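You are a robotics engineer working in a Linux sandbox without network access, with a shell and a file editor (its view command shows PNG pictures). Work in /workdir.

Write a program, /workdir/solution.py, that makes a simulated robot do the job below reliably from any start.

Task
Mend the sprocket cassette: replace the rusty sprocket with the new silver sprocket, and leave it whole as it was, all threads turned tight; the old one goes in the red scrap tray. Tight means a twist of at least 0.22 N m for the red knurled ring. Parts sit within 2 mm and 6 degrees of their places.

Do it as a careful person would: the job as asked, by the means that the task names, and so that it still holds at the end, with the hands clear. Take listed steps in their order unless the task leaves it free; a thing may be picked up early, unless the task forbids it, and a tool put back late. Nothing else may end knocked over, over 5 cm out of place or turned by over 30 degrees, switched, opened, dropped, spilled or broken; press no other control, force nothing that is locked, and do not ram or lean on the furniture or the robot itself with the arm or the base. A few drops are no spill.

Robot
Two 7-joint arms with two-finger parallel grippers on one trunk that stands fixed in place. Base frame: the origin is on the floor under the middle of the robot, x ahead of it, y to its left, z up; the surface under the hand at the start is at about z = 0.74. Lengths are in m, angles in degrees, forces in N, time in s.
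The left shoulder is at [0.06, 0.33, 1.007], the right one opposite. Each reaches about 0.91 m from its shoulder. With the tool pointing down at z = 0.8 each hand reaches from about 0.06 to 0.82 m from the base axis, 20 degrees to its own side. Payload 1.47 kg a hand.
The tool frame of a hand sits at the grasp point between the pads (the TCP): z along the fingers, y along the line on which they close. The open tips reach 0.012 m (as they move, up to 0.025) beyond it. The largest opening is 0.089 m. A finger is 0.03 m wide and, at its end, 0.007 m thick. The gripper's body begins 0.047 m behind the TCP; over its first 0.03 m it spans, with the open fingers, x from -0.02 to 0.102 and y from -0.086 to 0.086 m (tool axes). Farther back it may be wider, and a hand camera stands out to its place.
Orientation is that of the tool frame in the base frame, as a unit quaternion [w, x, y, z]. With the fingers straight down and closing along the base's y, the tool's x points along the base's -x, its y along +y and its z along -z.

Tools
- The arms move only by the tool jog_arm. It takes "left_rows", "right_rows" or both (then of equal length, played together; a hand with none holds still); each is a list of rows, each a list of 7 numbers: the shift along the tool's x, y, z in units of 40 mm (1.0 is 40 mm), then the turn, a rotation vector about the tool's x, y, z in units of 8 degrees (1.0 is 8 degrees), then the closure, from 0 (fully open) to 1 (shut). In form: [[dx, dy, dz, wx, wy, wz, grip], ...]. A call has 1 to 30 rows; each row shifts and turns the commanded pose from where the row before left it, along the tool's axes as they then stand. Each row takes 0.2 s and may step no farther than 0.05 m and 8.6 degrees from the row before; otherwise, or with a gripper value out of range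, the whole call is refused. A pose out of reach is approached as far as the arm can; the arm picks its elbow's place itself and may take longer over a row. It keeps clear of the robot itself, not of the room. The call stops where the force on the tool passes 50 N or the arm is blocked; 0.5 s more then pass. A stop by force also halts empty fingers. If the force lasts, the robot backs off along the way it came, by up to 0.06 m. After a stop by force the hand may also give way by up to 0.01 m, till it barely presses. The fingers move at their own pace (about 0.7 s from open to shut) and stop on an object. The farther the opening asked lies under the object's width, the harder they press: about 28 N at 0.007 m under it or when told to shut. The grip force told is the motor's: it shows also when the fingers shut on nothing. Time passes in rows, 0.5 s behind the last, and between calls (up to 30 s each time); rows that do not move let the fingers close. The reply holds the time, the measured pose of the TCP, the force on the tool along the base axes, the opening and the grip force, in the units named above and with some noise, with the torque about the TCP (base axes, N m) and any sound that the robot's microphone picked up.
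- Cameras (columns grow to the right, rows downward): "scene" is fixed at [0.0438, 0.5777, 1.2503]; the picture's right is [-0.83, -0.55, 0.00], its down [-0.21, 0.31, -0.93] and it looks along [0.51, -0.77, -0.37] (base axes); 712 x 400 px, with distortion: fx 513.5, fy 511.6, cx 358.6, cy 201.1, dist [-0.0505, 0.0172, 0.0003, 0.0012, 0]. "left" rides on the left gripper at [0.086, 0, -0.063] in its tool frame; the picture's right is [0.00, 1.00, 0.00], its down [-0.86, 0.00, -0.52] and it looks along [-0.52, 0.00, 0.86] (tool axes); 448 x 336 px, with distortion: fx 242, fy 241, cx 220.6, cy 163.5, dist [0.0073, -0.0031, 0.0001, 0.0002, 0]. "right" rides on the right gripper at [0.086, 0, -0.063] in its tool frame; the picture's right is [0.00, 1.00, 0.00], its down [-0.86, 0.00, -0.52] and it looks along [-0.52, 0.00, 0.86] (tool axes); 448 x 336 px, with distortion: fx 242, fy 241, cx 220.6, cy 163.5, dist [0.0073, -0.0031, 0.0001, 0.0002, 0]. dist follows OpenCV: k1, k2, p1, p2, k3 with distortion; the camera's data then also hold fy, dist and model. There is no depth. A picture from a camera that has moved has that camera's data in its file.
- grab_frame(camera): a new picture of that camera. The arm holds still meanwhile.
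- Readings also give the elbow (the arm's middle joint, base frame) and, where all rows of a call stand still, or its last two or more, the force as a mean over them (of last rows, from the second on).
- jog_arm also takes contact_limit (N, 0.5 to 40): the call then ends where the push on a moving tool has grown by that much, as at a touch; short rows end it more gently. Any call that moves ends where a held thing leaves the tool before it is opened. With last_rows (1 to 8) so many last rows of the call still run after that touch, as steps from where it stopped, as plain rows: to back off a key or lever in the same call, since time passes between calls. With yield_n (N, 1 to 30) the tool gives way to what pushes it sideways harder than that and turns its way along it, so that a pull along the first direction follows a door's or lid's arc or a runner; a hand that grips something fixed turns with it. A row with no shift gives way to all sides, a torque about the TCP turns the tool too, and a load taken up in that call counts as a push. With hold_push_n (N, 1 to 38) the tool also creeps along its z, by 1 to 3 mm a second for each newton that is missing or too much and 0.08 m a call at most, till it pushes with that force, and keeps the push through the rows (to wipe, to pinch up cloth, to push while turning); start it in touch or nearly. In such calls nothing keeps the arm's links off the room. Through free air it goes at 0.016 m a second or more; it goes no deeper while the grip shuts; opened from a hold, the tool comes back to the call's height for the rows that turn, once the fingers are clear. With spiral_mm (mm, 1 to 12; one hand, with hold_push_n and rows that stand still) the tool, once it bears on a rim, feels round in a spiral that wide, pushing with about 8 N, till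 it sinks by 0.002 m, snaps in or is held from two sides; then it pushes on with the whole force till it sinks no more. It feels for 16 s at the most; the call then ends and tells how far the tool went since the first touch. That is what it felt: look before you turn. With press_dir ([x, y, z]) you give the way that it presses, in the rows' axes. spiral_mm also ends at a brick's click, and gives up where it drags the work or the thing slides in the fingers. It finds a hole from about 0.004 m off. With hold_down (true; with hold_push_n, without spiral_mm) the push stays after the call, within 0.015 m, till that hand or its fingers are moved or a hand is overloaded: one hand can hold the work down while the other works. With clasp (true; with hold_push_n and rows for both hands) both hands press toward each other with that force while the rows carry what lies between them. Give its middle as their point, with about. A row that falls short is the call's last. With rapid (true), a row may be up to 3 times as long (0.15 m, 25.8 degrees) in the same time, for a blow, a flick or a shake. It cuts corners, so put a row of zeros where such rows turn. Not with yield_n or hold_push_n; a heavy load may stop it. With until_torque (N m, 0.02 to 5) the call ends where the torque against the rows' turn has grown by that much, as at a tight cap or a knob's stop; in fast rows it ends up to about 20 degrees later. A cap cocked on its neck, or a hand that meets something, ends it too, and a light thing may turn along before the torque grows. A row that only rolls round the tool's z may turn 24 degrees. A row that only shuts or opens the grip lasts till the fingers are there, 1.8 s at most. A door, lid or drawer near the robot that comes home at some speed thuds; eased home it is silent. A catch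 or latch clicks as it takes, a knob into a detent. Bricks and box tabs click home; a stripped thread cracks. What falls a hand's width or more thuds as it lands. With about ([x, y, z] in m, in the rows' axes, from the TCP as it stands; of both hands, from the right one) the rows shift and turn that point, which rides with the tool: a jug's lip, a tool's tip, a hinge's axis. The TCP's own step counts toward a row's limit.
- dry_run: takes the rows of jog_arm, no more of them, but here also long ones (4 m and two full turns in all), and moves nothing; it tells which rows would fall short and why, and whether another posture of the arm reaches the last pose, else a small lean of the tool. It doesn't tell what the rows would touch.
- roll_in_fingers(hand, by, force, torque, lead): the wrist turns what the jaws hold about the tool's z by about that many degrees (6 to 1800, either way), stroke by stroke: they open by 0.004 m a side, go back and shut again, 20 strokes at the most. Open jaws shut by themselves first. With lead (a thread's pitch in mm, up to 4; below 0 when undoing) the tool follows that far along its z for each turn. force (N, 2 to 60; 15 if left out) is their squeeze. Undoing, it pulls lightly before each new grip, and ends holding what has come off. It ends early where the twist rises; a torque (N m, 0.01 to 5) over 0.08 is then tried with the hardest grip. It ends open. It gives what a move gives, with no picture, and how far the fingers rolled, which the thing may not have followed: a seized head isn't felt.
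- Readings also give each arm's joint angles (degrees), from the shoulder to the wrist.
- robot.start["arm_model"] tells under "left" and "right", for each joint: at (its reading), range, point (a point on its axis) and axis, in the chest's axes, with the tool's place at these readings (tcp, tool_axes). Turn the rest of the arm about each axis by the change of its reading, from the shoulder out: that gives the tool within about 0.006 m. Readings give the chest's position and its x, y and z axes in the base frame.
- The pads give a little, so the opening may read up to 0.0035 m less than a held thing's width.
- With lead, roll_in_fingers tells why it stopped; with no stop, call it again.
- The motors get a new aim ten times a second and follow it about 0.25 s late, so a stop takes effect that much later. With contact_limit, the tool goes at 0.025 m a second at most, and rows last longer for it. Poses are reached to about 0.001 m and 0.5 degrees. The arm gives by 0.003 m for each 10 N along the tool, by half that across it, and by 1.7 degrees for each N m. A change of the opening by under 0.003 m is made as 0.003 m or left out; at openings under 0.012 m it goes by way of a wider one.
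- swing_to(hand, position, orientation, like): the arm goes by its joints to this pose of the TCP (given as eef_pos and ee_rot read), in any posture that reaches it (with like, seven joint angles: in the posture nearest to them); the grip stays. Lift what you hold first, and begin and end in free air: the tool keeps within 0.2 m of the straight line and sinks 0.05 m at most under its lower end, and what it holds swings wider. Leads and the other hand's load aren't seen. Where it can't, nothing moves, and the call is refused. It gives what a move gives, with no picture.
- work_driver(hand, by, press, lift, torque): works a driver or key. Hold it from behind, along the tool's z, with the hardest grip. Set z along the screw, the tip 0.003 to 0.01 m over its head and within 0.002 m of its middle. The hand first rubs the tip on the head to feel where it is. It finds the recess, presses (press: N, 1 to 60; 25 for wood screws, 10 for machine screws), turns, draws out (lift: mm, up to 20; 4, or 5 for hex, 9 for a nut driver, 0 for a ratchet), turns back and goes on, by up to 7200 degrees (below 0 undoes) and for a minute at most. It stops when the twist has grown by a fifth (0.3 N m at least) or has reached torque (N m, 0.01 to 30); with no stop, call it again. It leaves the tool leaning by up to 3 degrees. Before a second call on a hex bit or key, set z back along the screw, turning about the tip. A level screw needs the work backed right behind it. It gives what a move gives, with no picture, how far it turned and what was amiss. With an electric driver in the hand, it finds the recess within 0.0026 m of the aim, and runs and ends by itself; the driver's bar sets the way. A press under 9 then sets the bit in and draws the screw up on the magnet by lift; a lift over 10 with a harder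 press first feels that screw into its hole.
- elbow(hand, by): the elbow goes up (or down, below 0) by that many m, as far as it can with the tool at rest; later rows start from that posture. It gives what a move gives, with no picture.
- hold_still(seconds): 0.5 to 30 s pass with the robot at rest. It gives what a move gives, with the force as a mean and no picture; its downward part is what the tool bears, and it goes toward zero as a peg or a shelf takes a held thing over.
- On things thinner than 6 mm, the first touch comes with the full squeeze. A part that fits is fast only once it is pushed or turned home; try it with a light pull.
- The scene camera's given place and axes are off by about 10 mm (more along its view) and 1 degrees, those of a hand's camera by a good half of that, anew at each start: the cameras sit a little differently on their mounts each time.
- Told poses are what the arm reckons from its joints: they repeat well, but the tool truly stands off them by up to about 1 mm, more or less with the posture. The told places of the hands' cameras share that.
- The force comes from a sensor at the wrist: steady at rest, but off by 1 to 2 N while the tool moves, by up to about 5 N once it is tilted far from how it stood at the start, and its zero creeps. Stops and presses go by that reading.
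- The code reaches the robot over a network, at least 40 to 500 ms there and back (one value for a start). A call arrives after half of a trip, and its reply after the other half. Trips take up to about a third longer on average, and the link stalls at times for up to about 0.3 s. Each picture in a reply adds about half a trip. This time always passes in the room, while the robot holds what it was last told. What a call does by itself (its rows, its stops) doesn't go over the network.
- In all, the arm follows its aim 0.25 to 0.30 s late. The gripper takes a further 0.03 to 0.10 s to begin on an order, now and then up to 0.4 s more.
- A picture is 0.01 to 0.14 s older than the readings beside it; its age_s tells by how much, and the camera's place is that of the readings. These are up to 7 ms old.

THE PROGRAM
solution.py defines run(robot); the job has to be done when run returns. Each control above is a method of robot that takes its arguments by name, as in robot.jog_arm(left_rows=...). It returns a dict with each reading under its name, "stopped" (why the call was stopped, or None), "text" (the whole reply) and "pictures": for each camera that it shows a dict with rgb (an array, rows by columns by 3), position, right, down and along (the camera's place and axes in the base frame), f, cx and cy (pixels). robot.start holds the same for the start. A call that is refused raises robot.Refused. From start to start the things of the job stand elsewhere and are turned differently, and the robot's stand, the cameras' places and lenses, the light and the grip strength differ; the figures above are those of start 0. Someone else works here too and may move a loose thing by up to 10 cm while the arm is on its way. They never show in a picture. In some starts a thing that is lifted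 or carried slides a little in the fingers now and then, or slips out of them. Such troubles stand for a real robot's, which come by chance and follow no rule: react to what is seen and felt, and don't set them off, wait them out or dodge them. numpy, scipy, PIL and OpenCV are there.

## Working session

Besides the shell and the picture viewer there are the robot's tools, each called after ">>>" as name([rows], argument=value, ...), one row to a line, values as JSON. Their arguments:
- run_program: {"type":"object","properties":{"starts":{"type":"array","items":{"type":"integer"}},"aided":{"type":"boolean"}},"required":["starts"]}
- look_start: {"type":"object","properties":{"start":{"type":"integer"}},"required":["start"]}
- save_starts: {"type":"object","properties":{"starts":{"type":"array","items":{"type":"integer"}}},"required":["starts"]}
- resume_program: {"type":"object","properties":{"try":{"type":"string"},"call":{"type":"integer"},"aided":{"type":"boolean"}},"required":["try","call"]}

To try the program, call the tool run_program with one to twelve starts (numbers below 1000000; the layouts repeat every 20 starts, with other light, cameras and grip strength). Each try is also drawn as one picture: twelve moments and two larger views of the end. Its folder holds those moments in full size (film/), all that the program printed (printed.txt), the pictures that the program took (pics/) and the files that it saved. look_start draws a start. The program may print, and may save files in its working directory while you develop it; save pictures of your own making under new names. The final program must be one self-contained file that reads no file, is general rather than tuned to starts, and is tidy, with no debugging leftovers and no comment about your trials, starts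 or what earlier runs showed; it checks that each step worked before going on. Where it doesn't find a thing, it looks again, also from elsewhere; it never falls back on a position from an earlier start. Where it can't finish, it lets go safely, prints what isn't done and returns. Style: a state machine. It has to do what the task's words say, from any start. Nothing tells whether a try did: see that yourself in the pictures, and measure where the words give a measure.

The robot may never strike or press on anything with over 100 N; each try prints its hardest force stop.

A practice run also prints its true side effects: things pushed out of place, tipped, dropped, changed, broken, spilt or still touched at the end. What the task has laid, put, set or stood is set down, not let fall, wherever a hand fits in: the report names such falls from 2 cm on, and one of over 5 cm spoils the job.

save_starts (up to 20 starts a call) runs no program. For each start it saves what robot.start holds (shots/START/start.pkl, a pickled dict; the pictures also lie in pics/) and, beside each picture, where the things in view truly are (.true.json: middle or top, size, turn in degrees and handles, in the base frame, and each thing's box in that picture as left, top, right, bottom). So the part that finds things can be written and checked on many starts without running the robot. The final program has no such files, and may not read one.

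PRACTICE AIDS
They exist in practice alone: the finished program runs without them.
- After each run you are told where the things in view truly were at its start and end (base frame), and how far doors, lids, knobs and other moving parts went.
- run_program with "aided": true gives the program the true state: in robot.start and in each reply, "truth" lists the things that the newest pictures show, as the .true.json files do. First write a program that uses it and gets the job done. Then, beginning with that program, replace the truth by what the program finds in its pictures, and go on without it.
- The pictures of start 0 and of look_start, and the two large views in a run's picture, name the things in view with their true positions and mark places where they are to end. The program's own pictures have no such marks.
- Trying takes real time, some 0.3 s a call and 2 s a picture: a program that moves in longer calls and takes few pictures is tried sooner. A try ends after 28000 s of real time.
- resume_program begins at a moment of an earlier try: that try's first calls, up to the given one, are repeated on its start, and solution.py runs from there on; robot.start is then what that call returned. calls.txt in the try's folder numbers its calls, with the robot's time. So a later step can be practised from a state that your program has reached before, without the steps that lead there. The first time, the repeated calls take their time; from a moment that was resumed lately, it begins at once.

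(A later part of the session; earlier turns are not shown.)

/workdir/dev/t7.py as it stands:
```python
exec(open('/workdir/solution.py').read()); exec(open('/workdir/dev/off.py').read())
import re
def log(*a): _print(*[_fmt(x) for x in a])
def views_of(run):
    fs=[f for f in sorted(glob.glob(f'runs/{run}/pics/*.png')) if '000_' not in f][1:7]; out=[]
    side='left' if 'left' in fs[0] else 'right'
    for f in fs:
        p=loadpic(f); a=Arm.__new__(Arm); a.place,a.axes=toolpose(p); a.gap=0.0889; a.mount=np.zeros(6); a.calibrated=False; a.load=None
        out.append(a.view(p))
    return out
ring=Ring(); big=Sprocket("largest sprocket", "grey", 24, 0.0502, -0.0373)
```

```bash
cd /workdir/dev; cat p2b_parts.py p3_find.py; cat dbg.py build.py; cat t8.py
```

```text
# ---------------------------------------------------------------- the parts

class Part:
    """A flat round part. `seat` is the height of its top in the cassette, `bite` how deep it is gripped."""

    def __init__(self, name, radius, seat, height, bite, touch_gap, outline):
        self.name, self.radius, self.seat, self.height = name, radius, seat, height
        self.bite, self.touch_gap, self.outline = bite, touch_gap, outline
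        self.width = 2 * radius - 0.0004
        self.seen = None            # where it was last seen lying loose
        self.oriented = False       # whether that sighting tells its whole turn
        self.home_yaw = None        # how it was turned in the cassette

    def find(self, view, around, within, heights, guess=None, z_spread=2.0, tilt_spread=3.0):
        """The best sighting near `around` with its top at one of the heights, or None."""
        guesses = [guess] if guess else []
        grid = Grid(around, within + self.radius + 0.01, 0.001)
        for z in heights:
            score, yaw = self.match(view, grid, z)
            score[grid.distance(around) > within] = 0
            for _ in range(3):
                best = peak(score)
                if score[best] < 0.2:
                    break
                guesses.append(Sighting(at(grid.place(best), z), turn_z(yaw[best])))
                score[grid.distance(grid.place(best)) < 0.004] = 0
        found = None
        for guess in guesses:
            seen = fit_outline(view, self.outline, guess, z_spread, tilt_spread)
            seen.quality -= 0.06 * max(seen.tilt / tilt_spread - 1, 0)
            if seen.quality > (found.quality if found else 0.35) and self.coloured(view, seen):
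                found = seen
                if found.quality > 0.7:
                    break
        return found

    def find_roughly(self, view, around, z):
        """The same through a camera that has not been measured yet."""
        return self.find(view, around, 0.04, z + np.array([0, 9, -9, 18, -18, 27]) / 1000, z_spread=20.0)

    def coloured(self, view, seen):
        face, _ = view.sample(view.project(self.outline.face @ seen.axes.T + seen.place)[None])
        return colour_name(np.median(face[0], axis=0)) == self.colour


def colour_name(rgb):
    r, g, b = rgb / (rgb.sum() + 30)
    if r - b < 0.085:
        return "grey"
    return "red" if r - g > 0.21 else "gold" if g - b > r - g + 0.03 else "brown"


class Ring(Part):
    colour = "red"

    def __init__(self):
        super().__init__("red ring", 0.0199, 0.0, 0.0124, 0.008, 0.026, RedDrum(0.0199, 0.0075))

    def match(self, view, grid, z):
        """For each cell: how much the red round it has the ring's shape, and a turn of no meaning."""
        rgb, seen = view.plan(grid, z - 0.003)
        red = redness(rgb) * seen
        score = grid.mean(red, 0.013, 0.0195) - grid.mean(red, 0.0215, 0.028) - 0.2 * grid.mean(red, 0.0, 0.008)
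        return score, np.zeros_like(score)

    def orient(self, view, seen, expected=None):
        return seen

    def grip_yaw(self, own_yaw, near):
        return near


class Sprocket(Part):
    def __init__(self, name, colour, teeth, radius, seat, tooth=NEW_TOOTH):
        super().__init__(name, radius, seat, 0.005, 0.004, 0.042, toothed(teeth, radius, tooth))
        self.colour, self.teeth = colour, teeth

    def match(self, view, grid, z):
        """For each cell: how much the band round it looks like the teeth, and how they are turned."""
        rgb, seen = view.plan(grid, z - 0.0007)
        seen = seen.astype(np.float32)
        rgb = tones(rgb, 7.0 if self.colour == "brown" else 1.5) * seen[..., None]
        r, angle = grid.polar(self.radius)
        inner, outer = self.radius - 0.0048, self.radius - 0.0008
        band = (r >= inner) & (r <= outer)
        wave = band * np.exp(1j * self.teeth * angle) / band.sum()

        def ripple(image):
            return correlate(image, wave.real) + 1j * correlate(image, wave.imag)

        share = grid.mean(seen, inner, outer)
        cover = np.maximum(share, 0.01)[..., None]
        mean = grid.mean(rgb, inner, outer) / cover
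        spread = np.sum(grid.mean(rgb * rgb, inner, outer) / cover - mean * mean, -1)
        solid = (self.radius - 0.0078, self.radius - 0.0058)
        own = grid.mean(rgb, *solid) / np.maximum(grid.mean(seen, *solid), 0.01)[..., None] - mean
        own /= np.linalg.norm(own, axis=-1, keepdims=True) + 1e-3
        swing = np.sum((ripple(rgb) - mean * ripple(seen)[..., None]) / cover * own, -1)
        score = math.sqrt(2) * np.abs(swing) / np.sqrt(np.maximum(spread, 0) + 30) * ramp(share, 0.3, 0.7)
        return score, (np.degrees(np.angle(swing)) + 180) / self.teeth

    def under(self, view, seen):
        """The sighting of this sprocket in the cassette, given that of the ring; None if it is not there."""
        guesses = [Sighting(seen.place + [0, 0, self.seat], turn_z(k * 90 / self.teeth)) for k in range(4)]
        best = max((fit_outline(view, self.outline, guess, 5.0, 3.0) for guess in guesses), key=lambda s: s.quality)
        return best if best.quality > 0.35 else None

    def orient(self, view, seen, expected=None):
        """Turn the sighting on by whole teeth till its x axis runs through a notch of the bore.

        The teeth tell the turn finely but only up to their pitch; the notches tell which tooth it is.
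        """
        def colours(*radii):
            points = np.stack([circle(r, count=360) for r in radii])
            return view.sample(view.project(points @ seen.axes.T + seen.place))[0]

        hollow = np.linalg.norm(colours(0.0168, 0.0172, 0.0176) - colours(0.0192), axis=2).mean(0)
        usual = cv2.GaussianBlur(np.tile(hollow, 3)[None], (0, 0), 25)[0, 360:720]
        notches = np.mean((hollow - usual) / (usual + 8) * np.exp(1j * SPLINES * np.radians(np.arange(360))))
        turns = np.arange(self.teeth) * 360 / self.teeth
        cost = (wrap(turns - np.degrees(np.angle(notches)) / SPLINES, 360 / SPLINES) * abs(notches) / 0.2) ** 2
        if expected is not None:
            cost += np.minimum((wrap(seen.yaw + turns - expected) / 5) ** 2, 4)
        log("   notch", self.name, abs(notches), wrap(turns[np.argmin(cost)] - np.degrees(np.angle(notches)) / SPLINES, 40), "yaw", wrap(seen.yaw + turns[np.argmin(cost)]), "expected", expected)  #DBG
        return Sighting(seen.place, seen.axes @ turn_z(turns[np.argmin(cost)]), seen.quality)

    def grip_yaw(self, own_yaw, near):
        """The hand's yaw close to `near` at which the pads lie flat on the rim, so that it cannot tip."""
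        return near + wrap(own_yaw - near, 360 / FLATS)


def calibrate(sightings):
    """Find how the camera truly sits on the hand, from views of level parts that lie on one upright axis.

    `sightings` lists (view, part, true height of its top, where the camera as told saw it).
    Returns the mount, the axis' place, and the sightings as the true camera gives them.
    """
    guess = np.mean([seen.place[:2] for *_, seen in sightings], axis=0)

    def corrected(x):
        for view, _, _, seen in sightings:
            view.set_mount(x[:6])
            yield seen.within(view.told_eye, view.told_axes.T).carried(view.eye, view.axes.T)

    def misses(x):
        return np.array([np.r_[(true.place - at(guess + x[6:] / 1000, z)) / 0.0004,
                               true.axes[:2, 2] * (part.radius / 0.05) ** 2 / 0.005]
                         for (_, part, z, _), true in zip(sightings, corrected(x))])

    x = np.zeros(8)
    for loss in ("linear", "soft_l1"):
        x = least_squares(lambda y: np.r_[misses(y).ravel(), y[:6] / MOUNT_SPREAD], x, loss=loss).x
    log("   calibrated", x, len(sightings), np.abs(misses(x)).max(1).round(1))  #DBG
    if np.median(np.abs(misses(x)).max(1)) > 3:
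        raise Trouble("the pictures do not agree with each other")
    return x[:6], guess + x[6:] / 1000, list(corrected(x))

# ---------------------------------------------------------------- the table and the tray

def bare_table(view, grid, z, wood=None):
    """Which cells show nothing but the table's wood, which are in sight at all, and the wood's tone."""
    rgb, seen = view.plan(grid, z)
    rgb = cv2.GaussianBlur(rgb, (0, 0), 0.004 / grid.cell) + 4
    r, g, b = np.moveaxis(np.log(np.maximum(rgb, 1)), -1, 0)
    tone = np.stack([r - g, r - 2 * g + b, (r + g + b) / 3], -1)
    brown = seen & (r - g > 0.12) & (r - g < 0.45) & (g - b > 0.12)
    if wood is None:
        wood = np.median(tone[brown], axis=0) if brown.any() else np.zeros(3)
    off = tone - wood
    return seen & (np.abs(off[..., :2]).max(-1) < 0.055) & (np.abs(off[..., 2]) < 0.5), seen, wood


def find_tray(view, around, table):
    """The largest red patch: its middle, the way of its long side, and whether it is the whole tray."""
    grid = Grid(around, 0.35, 0.002)
    red = np.ones(grid.x.shape, bool)
    for z in (table + 0.003, table + TRAY_RIM):
        rgb, seen = view.plan(grid, z)
        red &= seen & (redness(rgb) > 0.4)
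    red = cv2.morphologyEx(red.astype(np.uint8), cv2.MORPH_OPEN, np.ones((5, 5), np.uint8))
    patches = cv2.findContours(red, cv2.RETR_EXTERNAL, cv2.CHAIN_APPROX_NONE)[0]
    patch = max(patches, key=cv2.contourArea, default=None)
    if patch is None or cv2.contourArea(patch) * grid.cell ** 2 < 0.3 * TRAY_SIZE[0] * TRAY_SIZE[1]:
        return None
    cells = patch[:, 0, ::-1].astype(np.float32)
    middle, size, angle = cv2.minAreaRect(cells)
    whole = np.abs(np.sort(size)[::-1] * grid.cell - TRAY_SIZE).max() < 0.012
    place = grid.place((0, 0)) + np.array(middle) * grid.cell
    return place, angle + (90 if size[1] > size[0] else 0), whole


import pickle, base64
TRUTH = {}
CLOCK = [0.0]
CALLS = [0]
RESUME = None
def _fmt(x):
    if isinstance(x, (float, np.floating)): return f"{x:.4f}".rstrip("0") if abs(x) < 1 else f"{x:.2f}"
    if isinstance(x, (list, tuple, np.ndarray)): return "[" + " ".join(_fmt(y) for y in x) + "]"
    return str(x)
def _write(*a):
    with open("log.txt", "a") as f: f.write(f"{CLOCK[0]:6.1f} " + " ".join(_fmt(x) for x in a) + "\n")
def log(*a): _write(*a)
def log_call(arm, reply, n, limits):
    skip = ('left_eef','left_ee_','right_eef','right_ee_','chest','left_elbow','right_elbow','time_s','left_ft','right_ft','left_torque','right_torque','left_finger','right_finger','left_joint a','right_joint a','left_mean','right_mean')
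    t = [l for l in reply['text'].split('\n') if not l.startswith(skip) and 'joints allow' not in l and 'changed by as much' not in l]
    _write("      .", arm.side[0], f"#{CALLS[0]}", n, arm.place * 1000, arm.yaw, "off", ((arm.place - arm.aim) * 1000).round(1), "J", np.round(reply[arm.side + "_joint angles"]).astype(int), "F", arm.force, "T", arm.torque, "gap", arm.gap * 1000, arm.squeeze, "STOP" if reply["stopped"] else "", " | ".join(t)[:300])
    if any(w in reply['text'] for w in ('thud', 'crack', 'sound', 'left the')): _write("HEARD", " | ".join(t)[:300])
def log_truth(reply):
    out = []
    for x in reply.get("truth") or []:
        if not any(w in x["name"] for w in ("sprocket", "knurled", "red scrap")): continue
        old = TRUTH.get(x["name"]); TRUTH[x["name"]] = x
        if "centre" in x and (old is None or any(old.get(k) != x.get(k) for k in ("centre", "yaw", "tilt"))):
            out.append(f"{x['name']} {x['centre']} y{x.get('yaw')} t{x.get('tilt')}")
    _write("      PIC", CALLS[0], "; ".join(out))
_print = print
def print(*a):
    _write("PRINT", *a); _print(f"{CLOCK[0]:.0f}s", *a)
_PARTS = ("ring", "black", "gold", "rusty", "silver")
def _pack(job, x):
    if isinstance(x, Part): return ("@part", next(n for n in _PARTS if getattr(job, n) is x))
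    if isinstance(x, Arm): return ("@arm", job.arms.index(x))
    if isinstance(x, Sighting): return ("@seen", x.place, x.axes, x.quality)
    if isinstance(x, Grid): return ("@grid", x.x, x.y, x.cell)
    if isinstance(x, list): return [_pack(job, y) for y in x]
    return x
def _unpack(job, x):
    if isinstance(x, list): return [_unpack(job, y) for y in x]
    if isinstance(x, tuple) and isinstance(x[0], str):
        if x[0] == "@part": return getattr(job, x[1])
        if x[0] == "@arm": return job.arms[x[1]]
        if x[0] == "@seen": return Sighting(*x[1:])
        if x[0] == "@grid":
            g = Grid((0, 0), 0.01, 0.01); g.x, g.y, g.cell = x[1:]; return g
    return x
def _owners(job):
    yield "job", job, [k for k in vars(job) if k not in _PARTS + ("robot", "arms", "largest", "visits", "goal")]
    for n in _PARTS: yield n, getattr(job, n), [k for k in vars(getattr(job, n)) if k in ("seen", "oriented", "home_yaw", "flipped")]
    for a in job.arms: yield a.side, a, ["opening", "mount", "calibrated", "wood", "load", "grasp", "aim", "aim_axes"]
def log_state(job, state):
    if state.__name__ == "choose": return
    log("STATE", state.__name__, job.part.name if job.part else "", f"#{CALLS[0]}")
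    data = {n: {k: _pack(job, getattr(o, k)) for k in keys} for n, o, keys in _owners(job)}
    data["calls"], data["state"] = CALLS[0], state.__name__
    pickle.dump(data, open(f"state_{CALLS[0]}.pkl", "wb"))
class _Counting:
    def __init__(self, robot): self._robot = robot
    def __getattr__(self, name):
        f = getattr(self._robot, name)
        if name in ("start", "Refused"): return f
        def call(**k):
            CALLS[0] += 1
            r = f(**k); CLOCK[0] = r.get("time_s", CLOCK[0]); return r
        return call
def make_job(robot):
    job = Repair(_Counting(robot)); job.first = "choose"
    if RESUME:
        import zlib
        data = pickle.loads(zlib.decompress(base64.b64decode(RESUME))); CALLS[0] = data["calls"]
        for n, o, _ in _owners(job):
            for k, v in data[n].items(): setattr(o, k, _unpack(job, v))
        job.first = data["state"]
    return job
def run(robot):
    job = make_job(robot)
    if job.first == "note_loss": job.note_loss()
    job.run()
import sys,re,zlib,base64
parts=['head','p1_vision','p2_outline','p2b_parts','p3_find','p4_arm','p5_job']
src=''.join(open(f'/workdir/dev/{p}.py').read().rstrip('\n')+'\n\n' for p in parts).rstrip()+'\n'
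src=re.sub(r'\n{4,}','\n\n\n',src)
if 'final' in sys.argv: src=''.join(l for l in src.splitlines(True) if '#DBG' not in l)
else: src+=open('/workdir/dev/dbg.py').read()
for a in sys.argv[1:]:
    if a.startswith('resume='): src+='\nRESUME = %r\n'%base64.b64encode(zlib.compress(open(a[7:],'rb').read()))
    elif a.endswith('.py'): src+='\n'+open(a).read()
compile(src,'solution.py','exec'); open('/workdir/solution.py','w').write(src); print(len(src.splitlines()),'lines')
exec(open('/workdir/dev/t7.py').read())
def log(*a):
    if not str(a[0]).startswith('   '): _print(*[_fmt(x) for x in a])
def records(run):
    """(file, view, truth dict, state, part) for each hand picture of a run"""
    txt=open(f'runs/{run}/log.txt').read().split('\n'); truth={}; out=[]; state=('','');gap=0.0889
    sts=sorted(glob.glob(f'runs/{run}/state_*.pkl'),key=lambda f:int(f.split('_')[-1][:-4])); last=pickle.load(open(sts[-1],'rb'))
    files=[f for f in sorted(glob.glob(f'runs/{run}/pics/*.png')) if '000_' not in f and 'scene' not in f]
    for l in txt:
        if ' STATE ' in l: state=l.split(' STATE ')[1].rsplit('#',1)[0].strip()
        m=re.search(r' gap ([\d.]+)',l)
        if m: gap=float(m.group(1))/1000
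        if ' PIC ' in l:
            for m in re.finditer(r'([a-z ]+) \[([-\d., ]+)\] y([-\d.]+) t([-\d.]+)',l):
                truth[m.group(1).strip()]=(np.array(eval(m.group(2))),float(m.group(3)),float(m.group(4)))
            if not files: break
            f=files.pop(0); side='left' if 'left' in f else 'right'
            p=loadpic(f); a=Arm.__new__(Arm); a.place,a.axes=toolpose(p); a.gap=gap; a.mount=last[side]['mount']; a.calibrated=last[side]['calibrated']; a.load=None
            out.append((f,a,a.view(p),dict(truth),state))
    return out
def recal(run,top=0.8946):
    S=[]
    for v in views_of(run):
        r=ring.find_roughly(v,TR[int(run.split('start')[1])],top)
        b=r and big.under(v,r)
        S+=[(v,p,top+p.seat,s) for p,s in ((ring,r),(big,b)) if s]
    m,ax,true=calibrate(S)
    turns=np.array([t.yaw for (_,p,_,_),t in zip(S,true) if p is big])
    return m,ax,np.degrees(np.angle(np.exp(24j*np.radians(turns)).sum()))/24,wrap(turns,15),len(S)
TR={0:(.53,-.07),1:(.68,.08),2:(.58,.08),3:(.48,-.02),4:(.48,.08),5:(.53,-.07),6:(.53,-.07),7:(.58,-.02),8:(.63,.08),9:(.58,.08),10:(.63,-.02),16:(.68,.08)}
```

```bash
cd /workdir; cat dev/x1.py; cat dev/sum.sh dev/lg.sh; ls runs | tail -30; grep -c . runs/014_start*/log.txt; W=230 dev/lg.sh 014_start3 0 200 all | cut -c1-230 | head -90
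```

```text
def run(robot):
    job = make_job(robot); arm = job.main; ring = job.ring
    def truth(tag):
        arm.look(); print(tag, "ring yaw", TRUTH["red knurled ring"]["yaw"])
    truth("after screw_down")
    for torque in (0.3, 0.3, 0.4):
        job.regrip_ring(sum(arm.yaw_range(job.hub)) / 2)
        r = job.robot.roll_in_fingers(hand=arm.side, by=90, force=30, torque=torque, lead=1.06)
        arm.read(r); log_call(arm, r, 0, {}); print(torque, r["stopped"], r.get("fingers rolled"), r.get("strokes"), arm.gap, arm.yaw, arm.place)
        arm.load = None; arm.aim, arm.aim_axes = arm.place, arm.axes; arm.opening = arm.gap
        truth("rolled")
#!/bin/bash
# short digest of runs: sum.sh 014
for d in /workdir/runs/$1*; do echo "== $(basename $d) end $(tail -1 $d/log.txt | cut -c1-7) $(grep -m1 '  hub ' $d/log.txt | cut -c9-)"
grep -E 'PRINT|HEARD|NOT SEEN|pressed|spiralled' $d/log.txt | cut -c1-170 | head -${2:-14}
echo "   short: $(grep lowered $d/log.txt | awk '{printf "%s:%.1f ",$3,$NF}')"; done
#!/bin/bash
# lg.sh run from to [all]
if [ -n "$4" ]; then cat /workdir/runs/$1/log.txt; else grep -v '  \. [lr] ' /workdir/runs/$1/log.txt | grep -v ' notch \| raw z'; fi | awk -v a=$2 -v b=$3 '$1>=a && $1<=b' | cut -c1-${W:-230}
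008_start0
009_start0
010_start0
011_start11
011_start12
011_start14
011_start16
011_start2
011_start6
011_start7
011_start8
012_start0
012_start11
012_start16
012_start2
013_start0
014_start0
014_start1
014_start10
014_start16
014_start2
014_start3
014_start4
014_start5
014_start6
014_start7
014_start8
014_start9
015_start2
016_start16
runs/014_start0/log.txt:487
runs/014_start1/log.txt:404
runs/014_start10/log.txt:178
runs/014_start16/log.txt:1007
runs/014_start2/log.txt:228
runs/014_start3/log.txt:505
runs/014_start4/log.txt:183
runs/014_start5/log.txt:491
runs/014_start6/log.txt:538
runs/014_start7/log.txt:600
runs/014_start8/log.txt:513
runs/014_start9/log.txt:483
   0.0 STATE find_cassette  #0
   3.2       . l #1 8 [299.80 400.50 1120.40] 39.88 off [-0.2 0.5 0.4] roll -135 F [0.4 -0.2 0.2] T [0.03 0.05 0.] gap 88.80 0.1  
   5.5       . r #2 7 [444.30 -26.80 1050.20] 0. off [0.8 0.2 0.2] roll 142 F [-0.4 0.1 0.1] T [-0.01 -0.06 -0.01] gap 88.80 0.  
   5.5       PIC 3 new silver sprocket [0.365, 0.118, 0.766] y-98.0 t0; gold sprocket [0.48, -0.02, 0.879] y-90.0 t0; black sprocket [0.48, -0.02, 0.884] y-90.0 t0; red knurled ring [0.48, -0.02, 0.888] y-90.0 t0; rusty sprocket [
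   5.5    guess [0.4735 -0.027] ring [0.4821 -0.0196 0.897] 0.7667
   5.5 STATE measure_cassette  #3
   7.7       . r #4 3 [432.30 -20.00 984.80] -9.29 off [0.2 -0.4 0.2] roll 132 F [-0.2 0.4 0.2] T [-0.06 -0.02 0.] gap 88.80 0.1  
   7.7       PIC 5 
   9.7       . r #6 3 [482.90 -20.10 934.90] -9.29 off [0.8 -0.5 0.3] roll 140 F [0.4 0. -0.1] T [0. 0.06 0.] gap 88.80 0.1  
   9.7       PIC 7 
  11.9       . r #8 4 [482.80 -19.60 935.40] -99.82 off [0.7 0. 0.8] roll 52 F [0.3 0.1 -0.3] T [0.01 0.05 0.] gap 88.80 0.1  
  13.2       . r #9 2 [483.00 -19.70 935.30] -99.49 off [0.9 -0.1 0.7] roll 52 F [0.3 0.3 -0.2] T [-0.05 0.05 0.] gap 88.80 0.1  
  13.2       PIC 10 
  15.5       . r #11 4 [482.50 -19.40 935.20] -189.64 off [0.4 0.2 0.6] roll -33 F [-0.3 0.2 0.] T [-0.02 -0.05 0.] gap 88.80 0.  
  16.7       . r #12 2 [482.40 -19.50 935.20] -189.52 off [0.3 0.1 0.6] roll -33 F [-0.1 0.3 -0.2] T [-0.03 -0.01 0.] gap 88.80 0.2  
  16.7       PIC 13 
  19.0       . r #14 4 [482.60 -19.80 935.10] -279.49 off [0.5 -0.2 0.5] roll -114 F [-0.1 0.3 -0.2] T [-0.02 -0.01 0.] gap 88.80 0.1  
  20.4       . r #15 2 [482.70 -19.60 935.10] -279.33 off [0.6 0. 0.5] roll -114 F [0. 0.2 0.] T [-0.02 0. 0.01] gap 88.80 0.  
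  20.4       PIC 16 
  22.5       . r #17 3 [432.60 -19.80 960.10] -279.33 off [0.5 -0.2 0.5] roll -122 F [0. 0.4 0.] T [-0.05 0.01 0.] gap 88.80 0.1  
  22.5       PIC 18 
  22.5    calibrated [-0.2421 -0.281 0.2423 -1.05 0.2168 5.72 -2.09 -0.137 3.48 0.0466] [[0.6521 0.6685 0.6 0.4678 0.675 0.6686] [0.6188 0.5972 0.5018 0.61 0.597 0.5643]]
  35.9       . r #19 3 [480.10 -20.10 940.70] -279.33 off [0.1 -0.4 0.1] roll -116 F [-0.2 0.2 0.4] T [-0.03 -0.02 0.01] gap 88.80 0.  
  37.6       . r #20 1 [480.00 -20.10 940.70] -279.33 off [-0. -0.4 0.1] roll -116 F [0.1 0.2 0.4] T [-0.03 0.02 0.] gap 25.90 0.  
  38.9       . r #21 2 [480.20 -20.00 930.10] -279.33 off [0.2 -0.3 0.6] roll -115 F [0.5 0.3 0.] T [-0.04 0.06 0.] gap 25.90 0.  
  41.2       . r #22 11 [480.80 -20.20 919.80] -279.33 off [0.8 -0.5 11.30] roll -115 F [-0.3 0.3 0.4] T [-0.04 -0.02 0.01] gap 25.90 0.5 STOP 
  41.2    touch red ring found-expected 0.342
  42.5       . r #23 2 [480.50 -20.10 922.10] -279.33 off [-0.3 0.1 0.3] roll -115 F [0. 0.3 0.1] T [-0.05 0. 0.] gap 25.90 0.2  
  43.9       . r #24 2 [480.00 -20.10 940.30] -279.33 off [-0.8 0.1 -0.3] roll -116 F [0.3 0.3 0.1] T [-0.04 0.04 0.] gap 25.90 0.2  
  43.9    calibrated [-0.2429 -0.2812 0.2413 -1.05 0.3982 5.42 -0.0002 -0.002 3.03 0.1281] [[0.6537 0.6848 0.5917 0.4921 0.658 0.6747] [0.6168 0.5998 0.5007 0.6115 0.5977 0.5643]]
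  43.9    hub [480.02 -19.75] top 894.94 phase 0.1312
  43.9 STATE survey  #24
  58.6       . r #25 1 [480.10 -20.20 940.20] -279.33 off [-0.7 0. -0.4] roll -116 F [0.2 0.5 0.1] T [-0.08 0.02 0.01] gap 88.30 0.1  
  65.5       . r #26 30 [343.40 -19.20 1012.80] -40.24 off [-0.3 0.6 -0.3] roll 74 F [0.2 0.8 0.] T [-0.1 0.02 0.] gap 88.30 0.  
  67.2       . r #27 4 [329.40 -18.70 1020.10] -15.98 off [-0.6 1.00 -0.2] roll 92 F [0. 0.4 0.2] T [-0.04 0. -0.01] gap 88.30 0.  
  67.2       PIC 28 
  67.2    tray [[0.4378 -0.2074] 101.31] silver [0.3645 0.1186 0.7691]
  67.2 STATE unscrew red ring #28
  70.8       . r #29 7 [479.70 -19.40 940.10] -16.10 off [-0.3 0.3 -0.8] roll 105 F [0.2 0.4 0.5] T [-0.07 0.03 0.] gap 88.30 0.  
  72.5       . r #30 1 [479.40 -19.30 940.20] -16.10 off [-0.6 0.4 -0.7] roll 105 F [0. 0.3 0.2] T [-0.04 -0.01 0.] gap 25.60 0.  
  73.8       . r #31 2 [479.40 -19.00 930.70] -16.10 off [-0.6 0.7 -0.3] roll 104 F [0.1 0.6 0.2] T [-0.08 0.02 0.01] gap 25.60 0.1  
  76.3       . r #32 9 [479.50 -19.10 920.10] -16.10 off [-0.5 0.6 6.10] roll 104 F [-0.2 0.3 0.5] T [-0.09 -0.02 0.] gap 25.60 0.1 STOP 
  76.3    touch red ring found-expected -2.91
  77.6       . r #33 2 [479.40 -19.10 922.00] -16.10 off [-0.1 0. -0.1] roll 104 F [0.3 0.6 0.] T [-0.09 0.05 0.01] gap 25.60 0.1  
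  78.8       . r #34 1 [479.50 -19.00 921.90] -16.10 off [0. 0.1 -0.2] roll 104 F [0.1 0.6 0.] T [-0.07 0.01 0.01] gap 50.40 0.1  
  81.9       . r #35 11 [479.40 -19.20 921.90] -255.21 off [-0.1 -0.1 -0.2] roll -128 F [-0.2 0.7 -0.1] T [-0.09 -0.03 0.] gap 50.40 0.  
  83.7       . r #36 4 [480.10 -20.00 913.70] -255.05 off [0.1 -0.3 -0.2] roll -129 F [0.2 0.6 0.1] T [-0.09 0.03 0.] gap 50.40 0.1  
  84.9       . r #37 1 [480.00 -20.00 914.00] -255.05 off [-0. -0.3 0.1] roll -129 F [-0.8 0.4 0.7] T [-0.18 -0.01 0.01] gap 40.00 27.70  
  87.6       . r #38 9 [480.10 -19.90 914.20] -210.02 off [0.1 -0.2 0.3] roll -89 F [-0.3 0.7 0.] T [-0.1 0.02 -0.01] gap 40.00 28.20  
  90.6       . r #39 10 [480.00 -19.80 914.70] 13.67 off [-0. -0.1 0.1] roll 117 F [-0.5 0.4 0.] T [-0.08 0.06 -0.03] gap 40.00 27.50  
  91.8       . r #40 1 [480.00 -19.80 914.70] 13.67 off [-0. -0.1 0.1] roll 117 F [0.2 0.5 -0.1] T [-0.08 0.03 0.] gap 50.90 0.1  
  94.9       . r #41 11 [480.40 -21.00 914.60] -238.82 off [0.4 -1.30 0.] roll -114 F [0. 0.7 0.1] T [-0.11 -0.01 0.01] gap 50.90 0.1  
  96.2       . r #42 2 [480.00 -20.50 914.00] -238.41 off [-0. -0.8 0.1] roll -114 F [0.1 0.3 0.2] T [-0.04 0. 0.] gap 50.90 0.  
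  97.5       . r #43 1 [480.30 -20.30 914.20] -238.41 off [0.3 -0.6 0.3] roll -114 F [1.20 1.20 0.3] T [-0.07 0.01 0.01] gap 39.70 28.20  
 100.6       . r #44 11 [479.80 -20.30 914.90] 10.67 off [-0.2 -0.6 0.3] roll 114 F [-0.6 -0.5 -0.3] T [-0.01 0.04 -0.03] gap 39.70 27.40  
 101.9       . r #45 1 [479.80 -20.30 914.90] 10.67 off [-0.2 -0.6 0.3] roll 114 F [-0.2 0.5 0.1] T [-0.08 -0.03 0.01] gap 50.40 0.1  
 105.0       . r #46 11 [479.50 -19.80 915.30] -238.57 off [-0.5 -0.1 0.7] roll -115 F [-0.4 0.8 0.1] T [-0.12 -0.03 -0.01] gap 50.40 0.  
 106.3       . r #47 2 [480.00 -19.50 914.10] -238.57 off [-0. 0.2 0.2] roll -114 F [0.1 0.3 0.] T [-0.05 0.01 0.01] gap 50.40 0.  
 107.6       . r #48 1 [480.00 -19.50 914.30] -238.57 off [-0. 0.2 0.4] roll -114 F [-0.2 0.5 0.] T [-0.13 0.01 0.01] gap 39.20 27.80  
 110.7       . r #49 11 [480.60 -19.80 915.40] 11.02 off [0.6 -0.1 0.8] roll 114 F [1.60 0.6 -0.6] T [0. -0.02 0.01] gap 39.20 28.10  
 112.0       . r #50 1 [480.50 -19.90 915.40] 11.02 off [0.5 -0.2 0.8] roll 114 F [0.4 0.7 -0.1] T [-0.09 0.06 0.01] gap 50.40 0.  
 115.2       . r #51 11 [480.20 -19.80 915.90] -238.41 off [0.2 -0.1 1.30] roll -114 F [0.1 0.7 -0.2] T [-0.09 0.03 0.] gap 50.40 0.  
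 116.6       . r #52 2 [480.00 -20.20 914.40] -238.15 off [-0. -0.5 0.5] roll -114 F [0.1 0.6 0.3] T [-0.08 0.02 0.01] gap 50.40 0.1  
 118.1       . r #53 1 [480.10 -20.20 914.60] -238.15 off [0.1 -0.5 0.7] roll -114 F [0.6 0.8 0.2] T [-0.02 0.01 -0.01] gap 40.00 27.40  
 121.2       . r #54 11 [480.20 -20.00 915.20] 10.78 off [0.2 -0.3 0.6] roll 114 F [-0.8 1.50 -2.70] T [-0.08 -0.03 -0.03] gap 40.00 27.80  
 122.4       . r #55 1 [480.30 -19.90 916.50] 10.78 off [0.3 -0.2 1.90] roll 114 F [0.3 0.5 -0.3] T [-0.08 0.06 0.01] gap 49.90 0.1  
 125.5       . r #56 11 [480.20 -19.60 916.40] -238.51 off [0.2 0.1 1.80] roll -115 F [0. 0.2 -0.2] T [-0.04 0. 0.01] gap 49.90 0.  
 126.9       . r #57 2 [480.00 -19.60 915.30] -238.15 off [-0. 0.1 1.40] roll -115 F [-0.1 0.3 0.1] T [-0.04 -0.01 -0.01] gap 49.90 0.  
 128.2       . r #58 1 [480.00 -19.60 915.50] -238.67 off [-0. 0.1 1.60] roll -115 F [0.1 0.3 0.] T [-0.07 0.01 0.01] gap 39.70 27.70  
 131.2       . r #59 11 [480.10 -20.10 916.10] 11.71 off [0.1 -0.4 1.50] roll 115 F [-0.8 0.8 -0.4] T [-0.05 0.02 0.] gap 39.70 27.90  
 132.5       . r #60 1 [480.20 -20.10 916.10] 11.71 off [0.2 -0.4 1.50] roll 115 F [0. 0.6 -0.1] T [-0.09 0.01 0.] gap 50.90 0.  
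 135.6       . r #61 11 [480.10 -20.60 916.10] -238.57 off [0.1 -0.9 1.50] roll -115 F [0.1 0.4 -0.1] T [-0.07 0.01 0.01] gap 50.90 0.  
 136.9       . r #62 2 [480.10 -19.80 915.80] -238.15 off [0.1 -0.1 1.90] roll -115 F [0.1 0.8 -0.2] T [-0.13 0.02 0.] gap 50.90 0.  
 138.4       . r #63 1 [480.20 -19.70 916.00] -238.15 off [0.2 0. 2.10] roll -115 F [0.7 0.9 -0.2] T [-0.09 0.05 0.] gap 38.70 27.90  
 141.5       . r #64 11 [480.10 -20.10 916.50] 11.48 off [-0.1 -0.4 -0.2] roll 114 F [-1.20 0.1 -0.4] T [0.07 -0.02 -0.03] gap 38.70 27.70  
 142.8       . r #65 1 [480.10 -20.10 916.50] 11.48 off [-0.1 -0.4 -0.2] roll 115 F [0. 0.6 -0.2] T [-0.08 0. 0.] gap 50.40 0.  
 145.9       . r #66 11 [479.70 -20.20 916.20] -238.31 off [-0.5 -0.5 -0.5] roll -115 F [0. 0.6 -0.5] T [-0.07 0.01 0.01] gap 50.40 0.  
 147.2       . r #67 2 [479.80 -19.80 914.00] -238.00 off [-0.2 -0.1 0.1] roll -115 F [0. 0.9 -0.2] T [-0.12 0. 0.] gap 50.40 0.1  
 148.5       . r #68 1 [479.70 -19.90 913.90] -237.90 off [-0.3 -0.2 0.] roll -115 F [0.6 0.7 0.] T [-0.12 -0.03 0.] gap 39.70 28.40  
 151.5       . r #69 11 [480.10 -19.90 914.80] 11.36 off [0.1 -0.2 0.2] roll 114 F [0.1 0.4 -0.1] T [-0.09 0. 0.] gap 39.70 27.90  
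 153.0       . r #70 6 [480.10 -19.90 914.80] 11.25 off [0.1 -0.2 -11.80] roll 114 F [-0.2 0.4 0.] T [-0.1 0.02 0.03] gap 39.70 27.90 STOP 
 154.3       . r #71 1 [480.10 -19.90 914.90] 11.25 off [0. 0. 0.1] roll 114 F [0.2 0.7 -0.1] T [-0.09 0.02 0.] gap 50.90 0.  
 157.4       . r #72 11 [480.50 -20.20 914.80] -238.15 off [0.4 -0.3 0.] roll -114 F [0.1 0.8 -0.1] T [-0.11 0.01 -0.01] gap 50.90 0.1  
 158.7       . r #73 2 [479.40 -19.20 913.60] -237.90 off [-0.6 0.5 -0.3] roll -114 F [0.1 0.5 -0.4] T [-0.07 0.01 0.] gap 50.90 0.  
 160.0       . r #74 1 [479.80 -19.10 913.90] -237.90 off [-0.2 0.6 0.] roll -114 F [1.00 1.20 0.] T [-0.09 0.02 0.01] gap 40.00 27.80  
 163.1       . r #75 11 [480.80 -19.80 914.90] 11.59 off [0.8 -0.1 0.3] roll 115 F [3.50 2.80 -0.5] T [-0.14 -0.06 -0.03] gap 40.00 28.00  
 164.7       . r #76 6 [480.70 -19.70 914.90] 11.59 off [0.7 0. -11.70] roll 115 F [2.30 -0.2 -0.2] T [-0.15 -0.06 0.03] gap 40.00 27.90 STOP 
 166.0       . r #77 1 [479.30 -19.70 915.20] 11.82 off [-1.40 0. 0.3] roll 115 F [-0.2 0.7 -0.2] T [-0.09 -0.02 0.] gap 50.90 0.  
 169.0       . r #78 11 [480.00 -20.50 914.90] -238.57 off [-0.7 -0.8 0.] roll -115 F [0.3 0.6 0.1] T [-0.09 0.04 0.] gap 50.90 0.  
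 170.3       . r #79 2 [479.00 -19.90 914.10] -237.80 off [-1.00 -0.2 0.2] roll -114 F [0.1 0.3 -0.1] T [-0.03 0.02 0.01] gap 50.90 0.1  
```

```bash
cd /workdir; for s in 0 2 3 4 5 16; do echo == $s; grep -E "STATE" runs/014_start$s/log.txt | awk '{printf "%s:%s(%s) ", $1,$3,$4}'; echo; done; cat runs/016*/log.txt | cut -c1-400 | head -40
```

```text
== 0
0.0:find_cassette(#0) 5.4:measure_cassette(#3) 29.3:survey(#24) 39.2:unscrew(red) 140.5:lay_down(red) 153.0:pull(black) 168.5:lay_down(black) 181.0:pull(gold) 197.9:lay_down(gold) 210.9:pull(rusty) 228.9:scrap(rusty) 242.9:fetch(silver) 264.3:fit(silver) 281.8:fetch(gold) 302.1:fit(gold) 320.1:fetch(black) 339.9:fit(black) 356.6:fetch(red) 375.8:fit(red) 391.7:screw_down(red) 495.4:tighten(red) 634.8:finish(red) 
== 2
0.0:find_cassette(#0) 5.3:measure_cassette(#3) 32.2:survey(#24) 50.2:unscrew(red) 146.7:lay_down(red) 164.7:pull(black) 181.0:lay_down(black) 198.6:pull(gold) 219.0:lay_down(gold) 231.1:pull(rusty) 249.5:scrap(rusty) 251.5:scrap(rusty) 252.3:scrap(rusty) 253.2:scrap(rusty) 254.0:scrap(rusty) 254.9:scrap(rusty) 255.7:scrap(rusty) 256.6:scrap(rusty) 257.4:give_up(rusty) 
== 3
0.0:find_cassette(#0) 5.5:measure_cassette(#3) 43.9:survey(#24) 67.2:unscrew(red) 178.4:lay_down(red) 192.4:pull(black) 210.4:lay_down(black) 224.4:pull(gold) 243.6:lay_down(gold) 258.4:pull(rusty) 278.3:scrap(rusty) 294.0:fetch(silver) 318.2:fit(silver) 359.6:fetch(gold) 382.5:fit(gold) 413.9:fetch(black) 436.2:fit(black) 455.3:fetch(red) 477.8:fit(red) 496.2:screw_down(red) 615.2:tighten(red) 816.3:finish(red) 
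== 4
0.0:find_cassette(#0) 6.0:measure_cassette(#3) 31.8:survey(#24) 42.2:unscrew(red) 145.4:lay_down(red) 156.7:lay_down(red) 168.0:lay_down(red) 174.9:lay_down(red) 181.8:lay_down(red) 188.7:lay_down(red) 195.6:lay_down(red) 202.6:lay_down(red) 209.5:give_up(red) 
== 5
0.0:find_cassette(#0) 5.6:measure_cassette(#3) 29.7:survey(#24) 39.8:unscrew(red) 144.0:lay_down(red) 156.7:pull(black) 173.0:lay_down(black) 185.7:pull(gold) 202.8:lay_down(gold) 215.8:pull(rusty) 233.6:pull(rusty) 248.1:pull(rusty) 263.0:scrap(rusty) 277.9:fetch(silver) 299.5:fit(silver) 317.5:fetch(gold) 338.1:fit(gold) 355.9:fetch(black) 376.0:fit(black) 393.4:fetch(red) 413.3:fit(red) 429.6:screw_down(red) 538.5:tighten(red) 598.6:finish(red) 
== 16
0.0:find_cassette(#0) 6.6:measure_cassette(#3) 30.0:survey(#24) 40.4:unscrew(red) 142.6:lay_down(red) 161.7:pull(black) 177.7:lay_down(black) 190.2:pull(gold) 207.3:lay_down(gold) 220.0:pull(rusty) 237.5:lay_down(rusty) 250.2:fetch(rusty) 288.1:scrap(rusty) 304.3:fetch(silver) 333.0:fit(silver) 370.2:fetch(gold) 390.2:fit(gold) 417.7:fetch(black) 443.6:fit(black) 460.1:fetch(red) 480.6:fit(red) 496.5:screw_down(red) 606.5:tighten(red) 853.5:tighten(red) 1079.8:tighten(red) 1327.3:tighten(red) 1589.6:tighten(red) 1724.7:finish(red) 
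   0.0       PIC 369 new silver sprocket [0.68, 0.08, 0.874] y-90.0 t0; gold sprocket [0.68, 0.08, 0.879] y-90.0 t0; black sprocket [0.68, 0.08, 0.884] y-90.0 t0; red knurled ring [0.68, 0.08, 0.888] y143.0 t0; rusty sprocket [0.69, -0.122, 0.746] y-152.0 t0; red scrap tray [0.692, -0.122, 0.752] y-95.0 t0; sprocket board [0.652, 0.297, 0.754] y-78.0 t0
   0.0 PRINT after screw_down ring yaw 143.00
 608.0       . l #370 1 [679.90 79.40 922.20] 118.98 off [0.1 0. -0.1] J [15 45 12 60 -9 76 -35] F [0.2 -0.2 0.2] T [0.02 0.04 -0.02] gap 50.40 0.1  
 609.2       . l #371 2 [680.00 79.70 922.50] 154.12 off [0.2 0.3 0.2] J [18 44 6 60 -4 76 -2] F [0.4 0. 0.] T [-0.01 0.06 0.] gap 50.40 0.  
 610.8       . l #372 4 [679.80 79.50 914.10] 154.12 off [-0.2 -0.2 0.] J [18 44 6 62 -4 74 -2] F [0.3 -0.2 0.3] T [0. 0.04 0.] gap 50.40 0.1  
 612.1       . l #373 1 [680.00 80.00 914.30] 154.23 off [0. 0.3 0.2] J [18 44 6 62 -4 74 -2] F [0.6 0.6 0.7] T [0.25 -0.07 -0.1] gap 39.90 27.90  
 624.4       . l #374 0 [680.30 79.90 914.60] 143.53 off [0.3 0.2 0.5] J [17 44 8 62 -5 74 -12] F [0.4 -0.1 0.5] T [0.01 0.07 -0.01] gap 59.20 0.2 STOP fingers rolled: 1.0 | strokes: 2 | stopped: the twist at the wrist rose to the torque asked for
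 624.4 PRINT 0.3 the twist at the wrist rose to the torque asked for 1.00 2 0.0592 143.53 [0.6803 0.0799 0.9146]
 624.4       PIC 375 
 624.4 PRINT rolled ring yaw 143.00
 625.8       . l #376 1 [680.30 79.90 914.60] 143.53 off [0. 0. 0.] J [17 44 8 62 -5 74 -12] F [0.5 -0.1 0.3] T [0.01 0.08 -0.01] gap 50.40 0.  
 627.1       . l #377 3 [680.20 80.00 914.50] 155.51 off [0.2 0.3 0.4] J [19 44 6 62 -4 74 -1] F [0.4 -0.1 0.2] T [0. 0.06 -0.01] gap 50.40 0.1  
 628.2       . l #378 1 [680.30 80.00 913.80] 155.51 off [0.3 0.3 -0.3] J [19 44 6 62 -4 74 -1] F [0.6 -0.4 1.00] T [-0.21 0.15 0.04] gap 39.90 27.60  
 640.8       . l #379 0 [680.50 79.60 913.50] 140.74 off [0.5 -0.1 -0.6] J [17 45 8 61 -6 74 -14] F [0.3 -0.1 0.3] T [0. 0.06 0.] gap 59.20 0.1 STOP fingers rolled: 1.0 | strokes: 2 | stopped: the twist at the wrist rose to the torque asked for
 640.8 PRINT 0.3 the twist at the wrist rose to the torque asked for 1.00 2 0.0592 140.74 [0.6805 0.0796 0.9135]
 640.8       PIC 380 red knurled ring [0.68, 0.08, 0.888] y141.0 t0
 640.8 PRINT rolled ring yaw 141.00
 642.2       . l #381 1 [680.50 79.60 913.50] 140.74 off [0. 0. 0.] J [17 45 8 61 -6 74 -14] F [0.3 -0.2 0.4] T [0.01 0.05 0.] gap 50.40 0.  
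 643.5       . l #382 3 [680.40 79.60 914.70] 155.18 off [0.4 -0.1 0.6] J [19 45 6 61 -4 75 -1] F [0.4 -0.1 0.2] T [0. 0.07 0.] gap 50.40 0.  
 644.6       . l #383 1 [680.50 79.70 914.70] 155.18 off [0.5 0. 0.6] J [19 45 6 61 -4 75 -1] F [0.4 -0.3 0.1] T [0.25 -0.03 -0.06] gap 39.90 28.00  
 657.6       . l #384 0 [680.80 79.00 915.20] 137.80 off [0.8 -0.7 1.10] J [17 44 9 62 -7 74 -17] F [0.3 -0.2 0.3] T [0.01 0.06 0.] gap 59.20 0.1 STOP fingers rolled: 16.0 | strokes: 2 | stopped: the twist at the wrist rose to the torque asked for
 657.6 PRINT 0.4 the twist at the wrist rose to the torque asked for 16.00 2 0.0592 137.80 [0.6808 0.079 0.9152]
 657.6       PIC 385 
 657.6 PRINT rolled ring yaw 141.00
```

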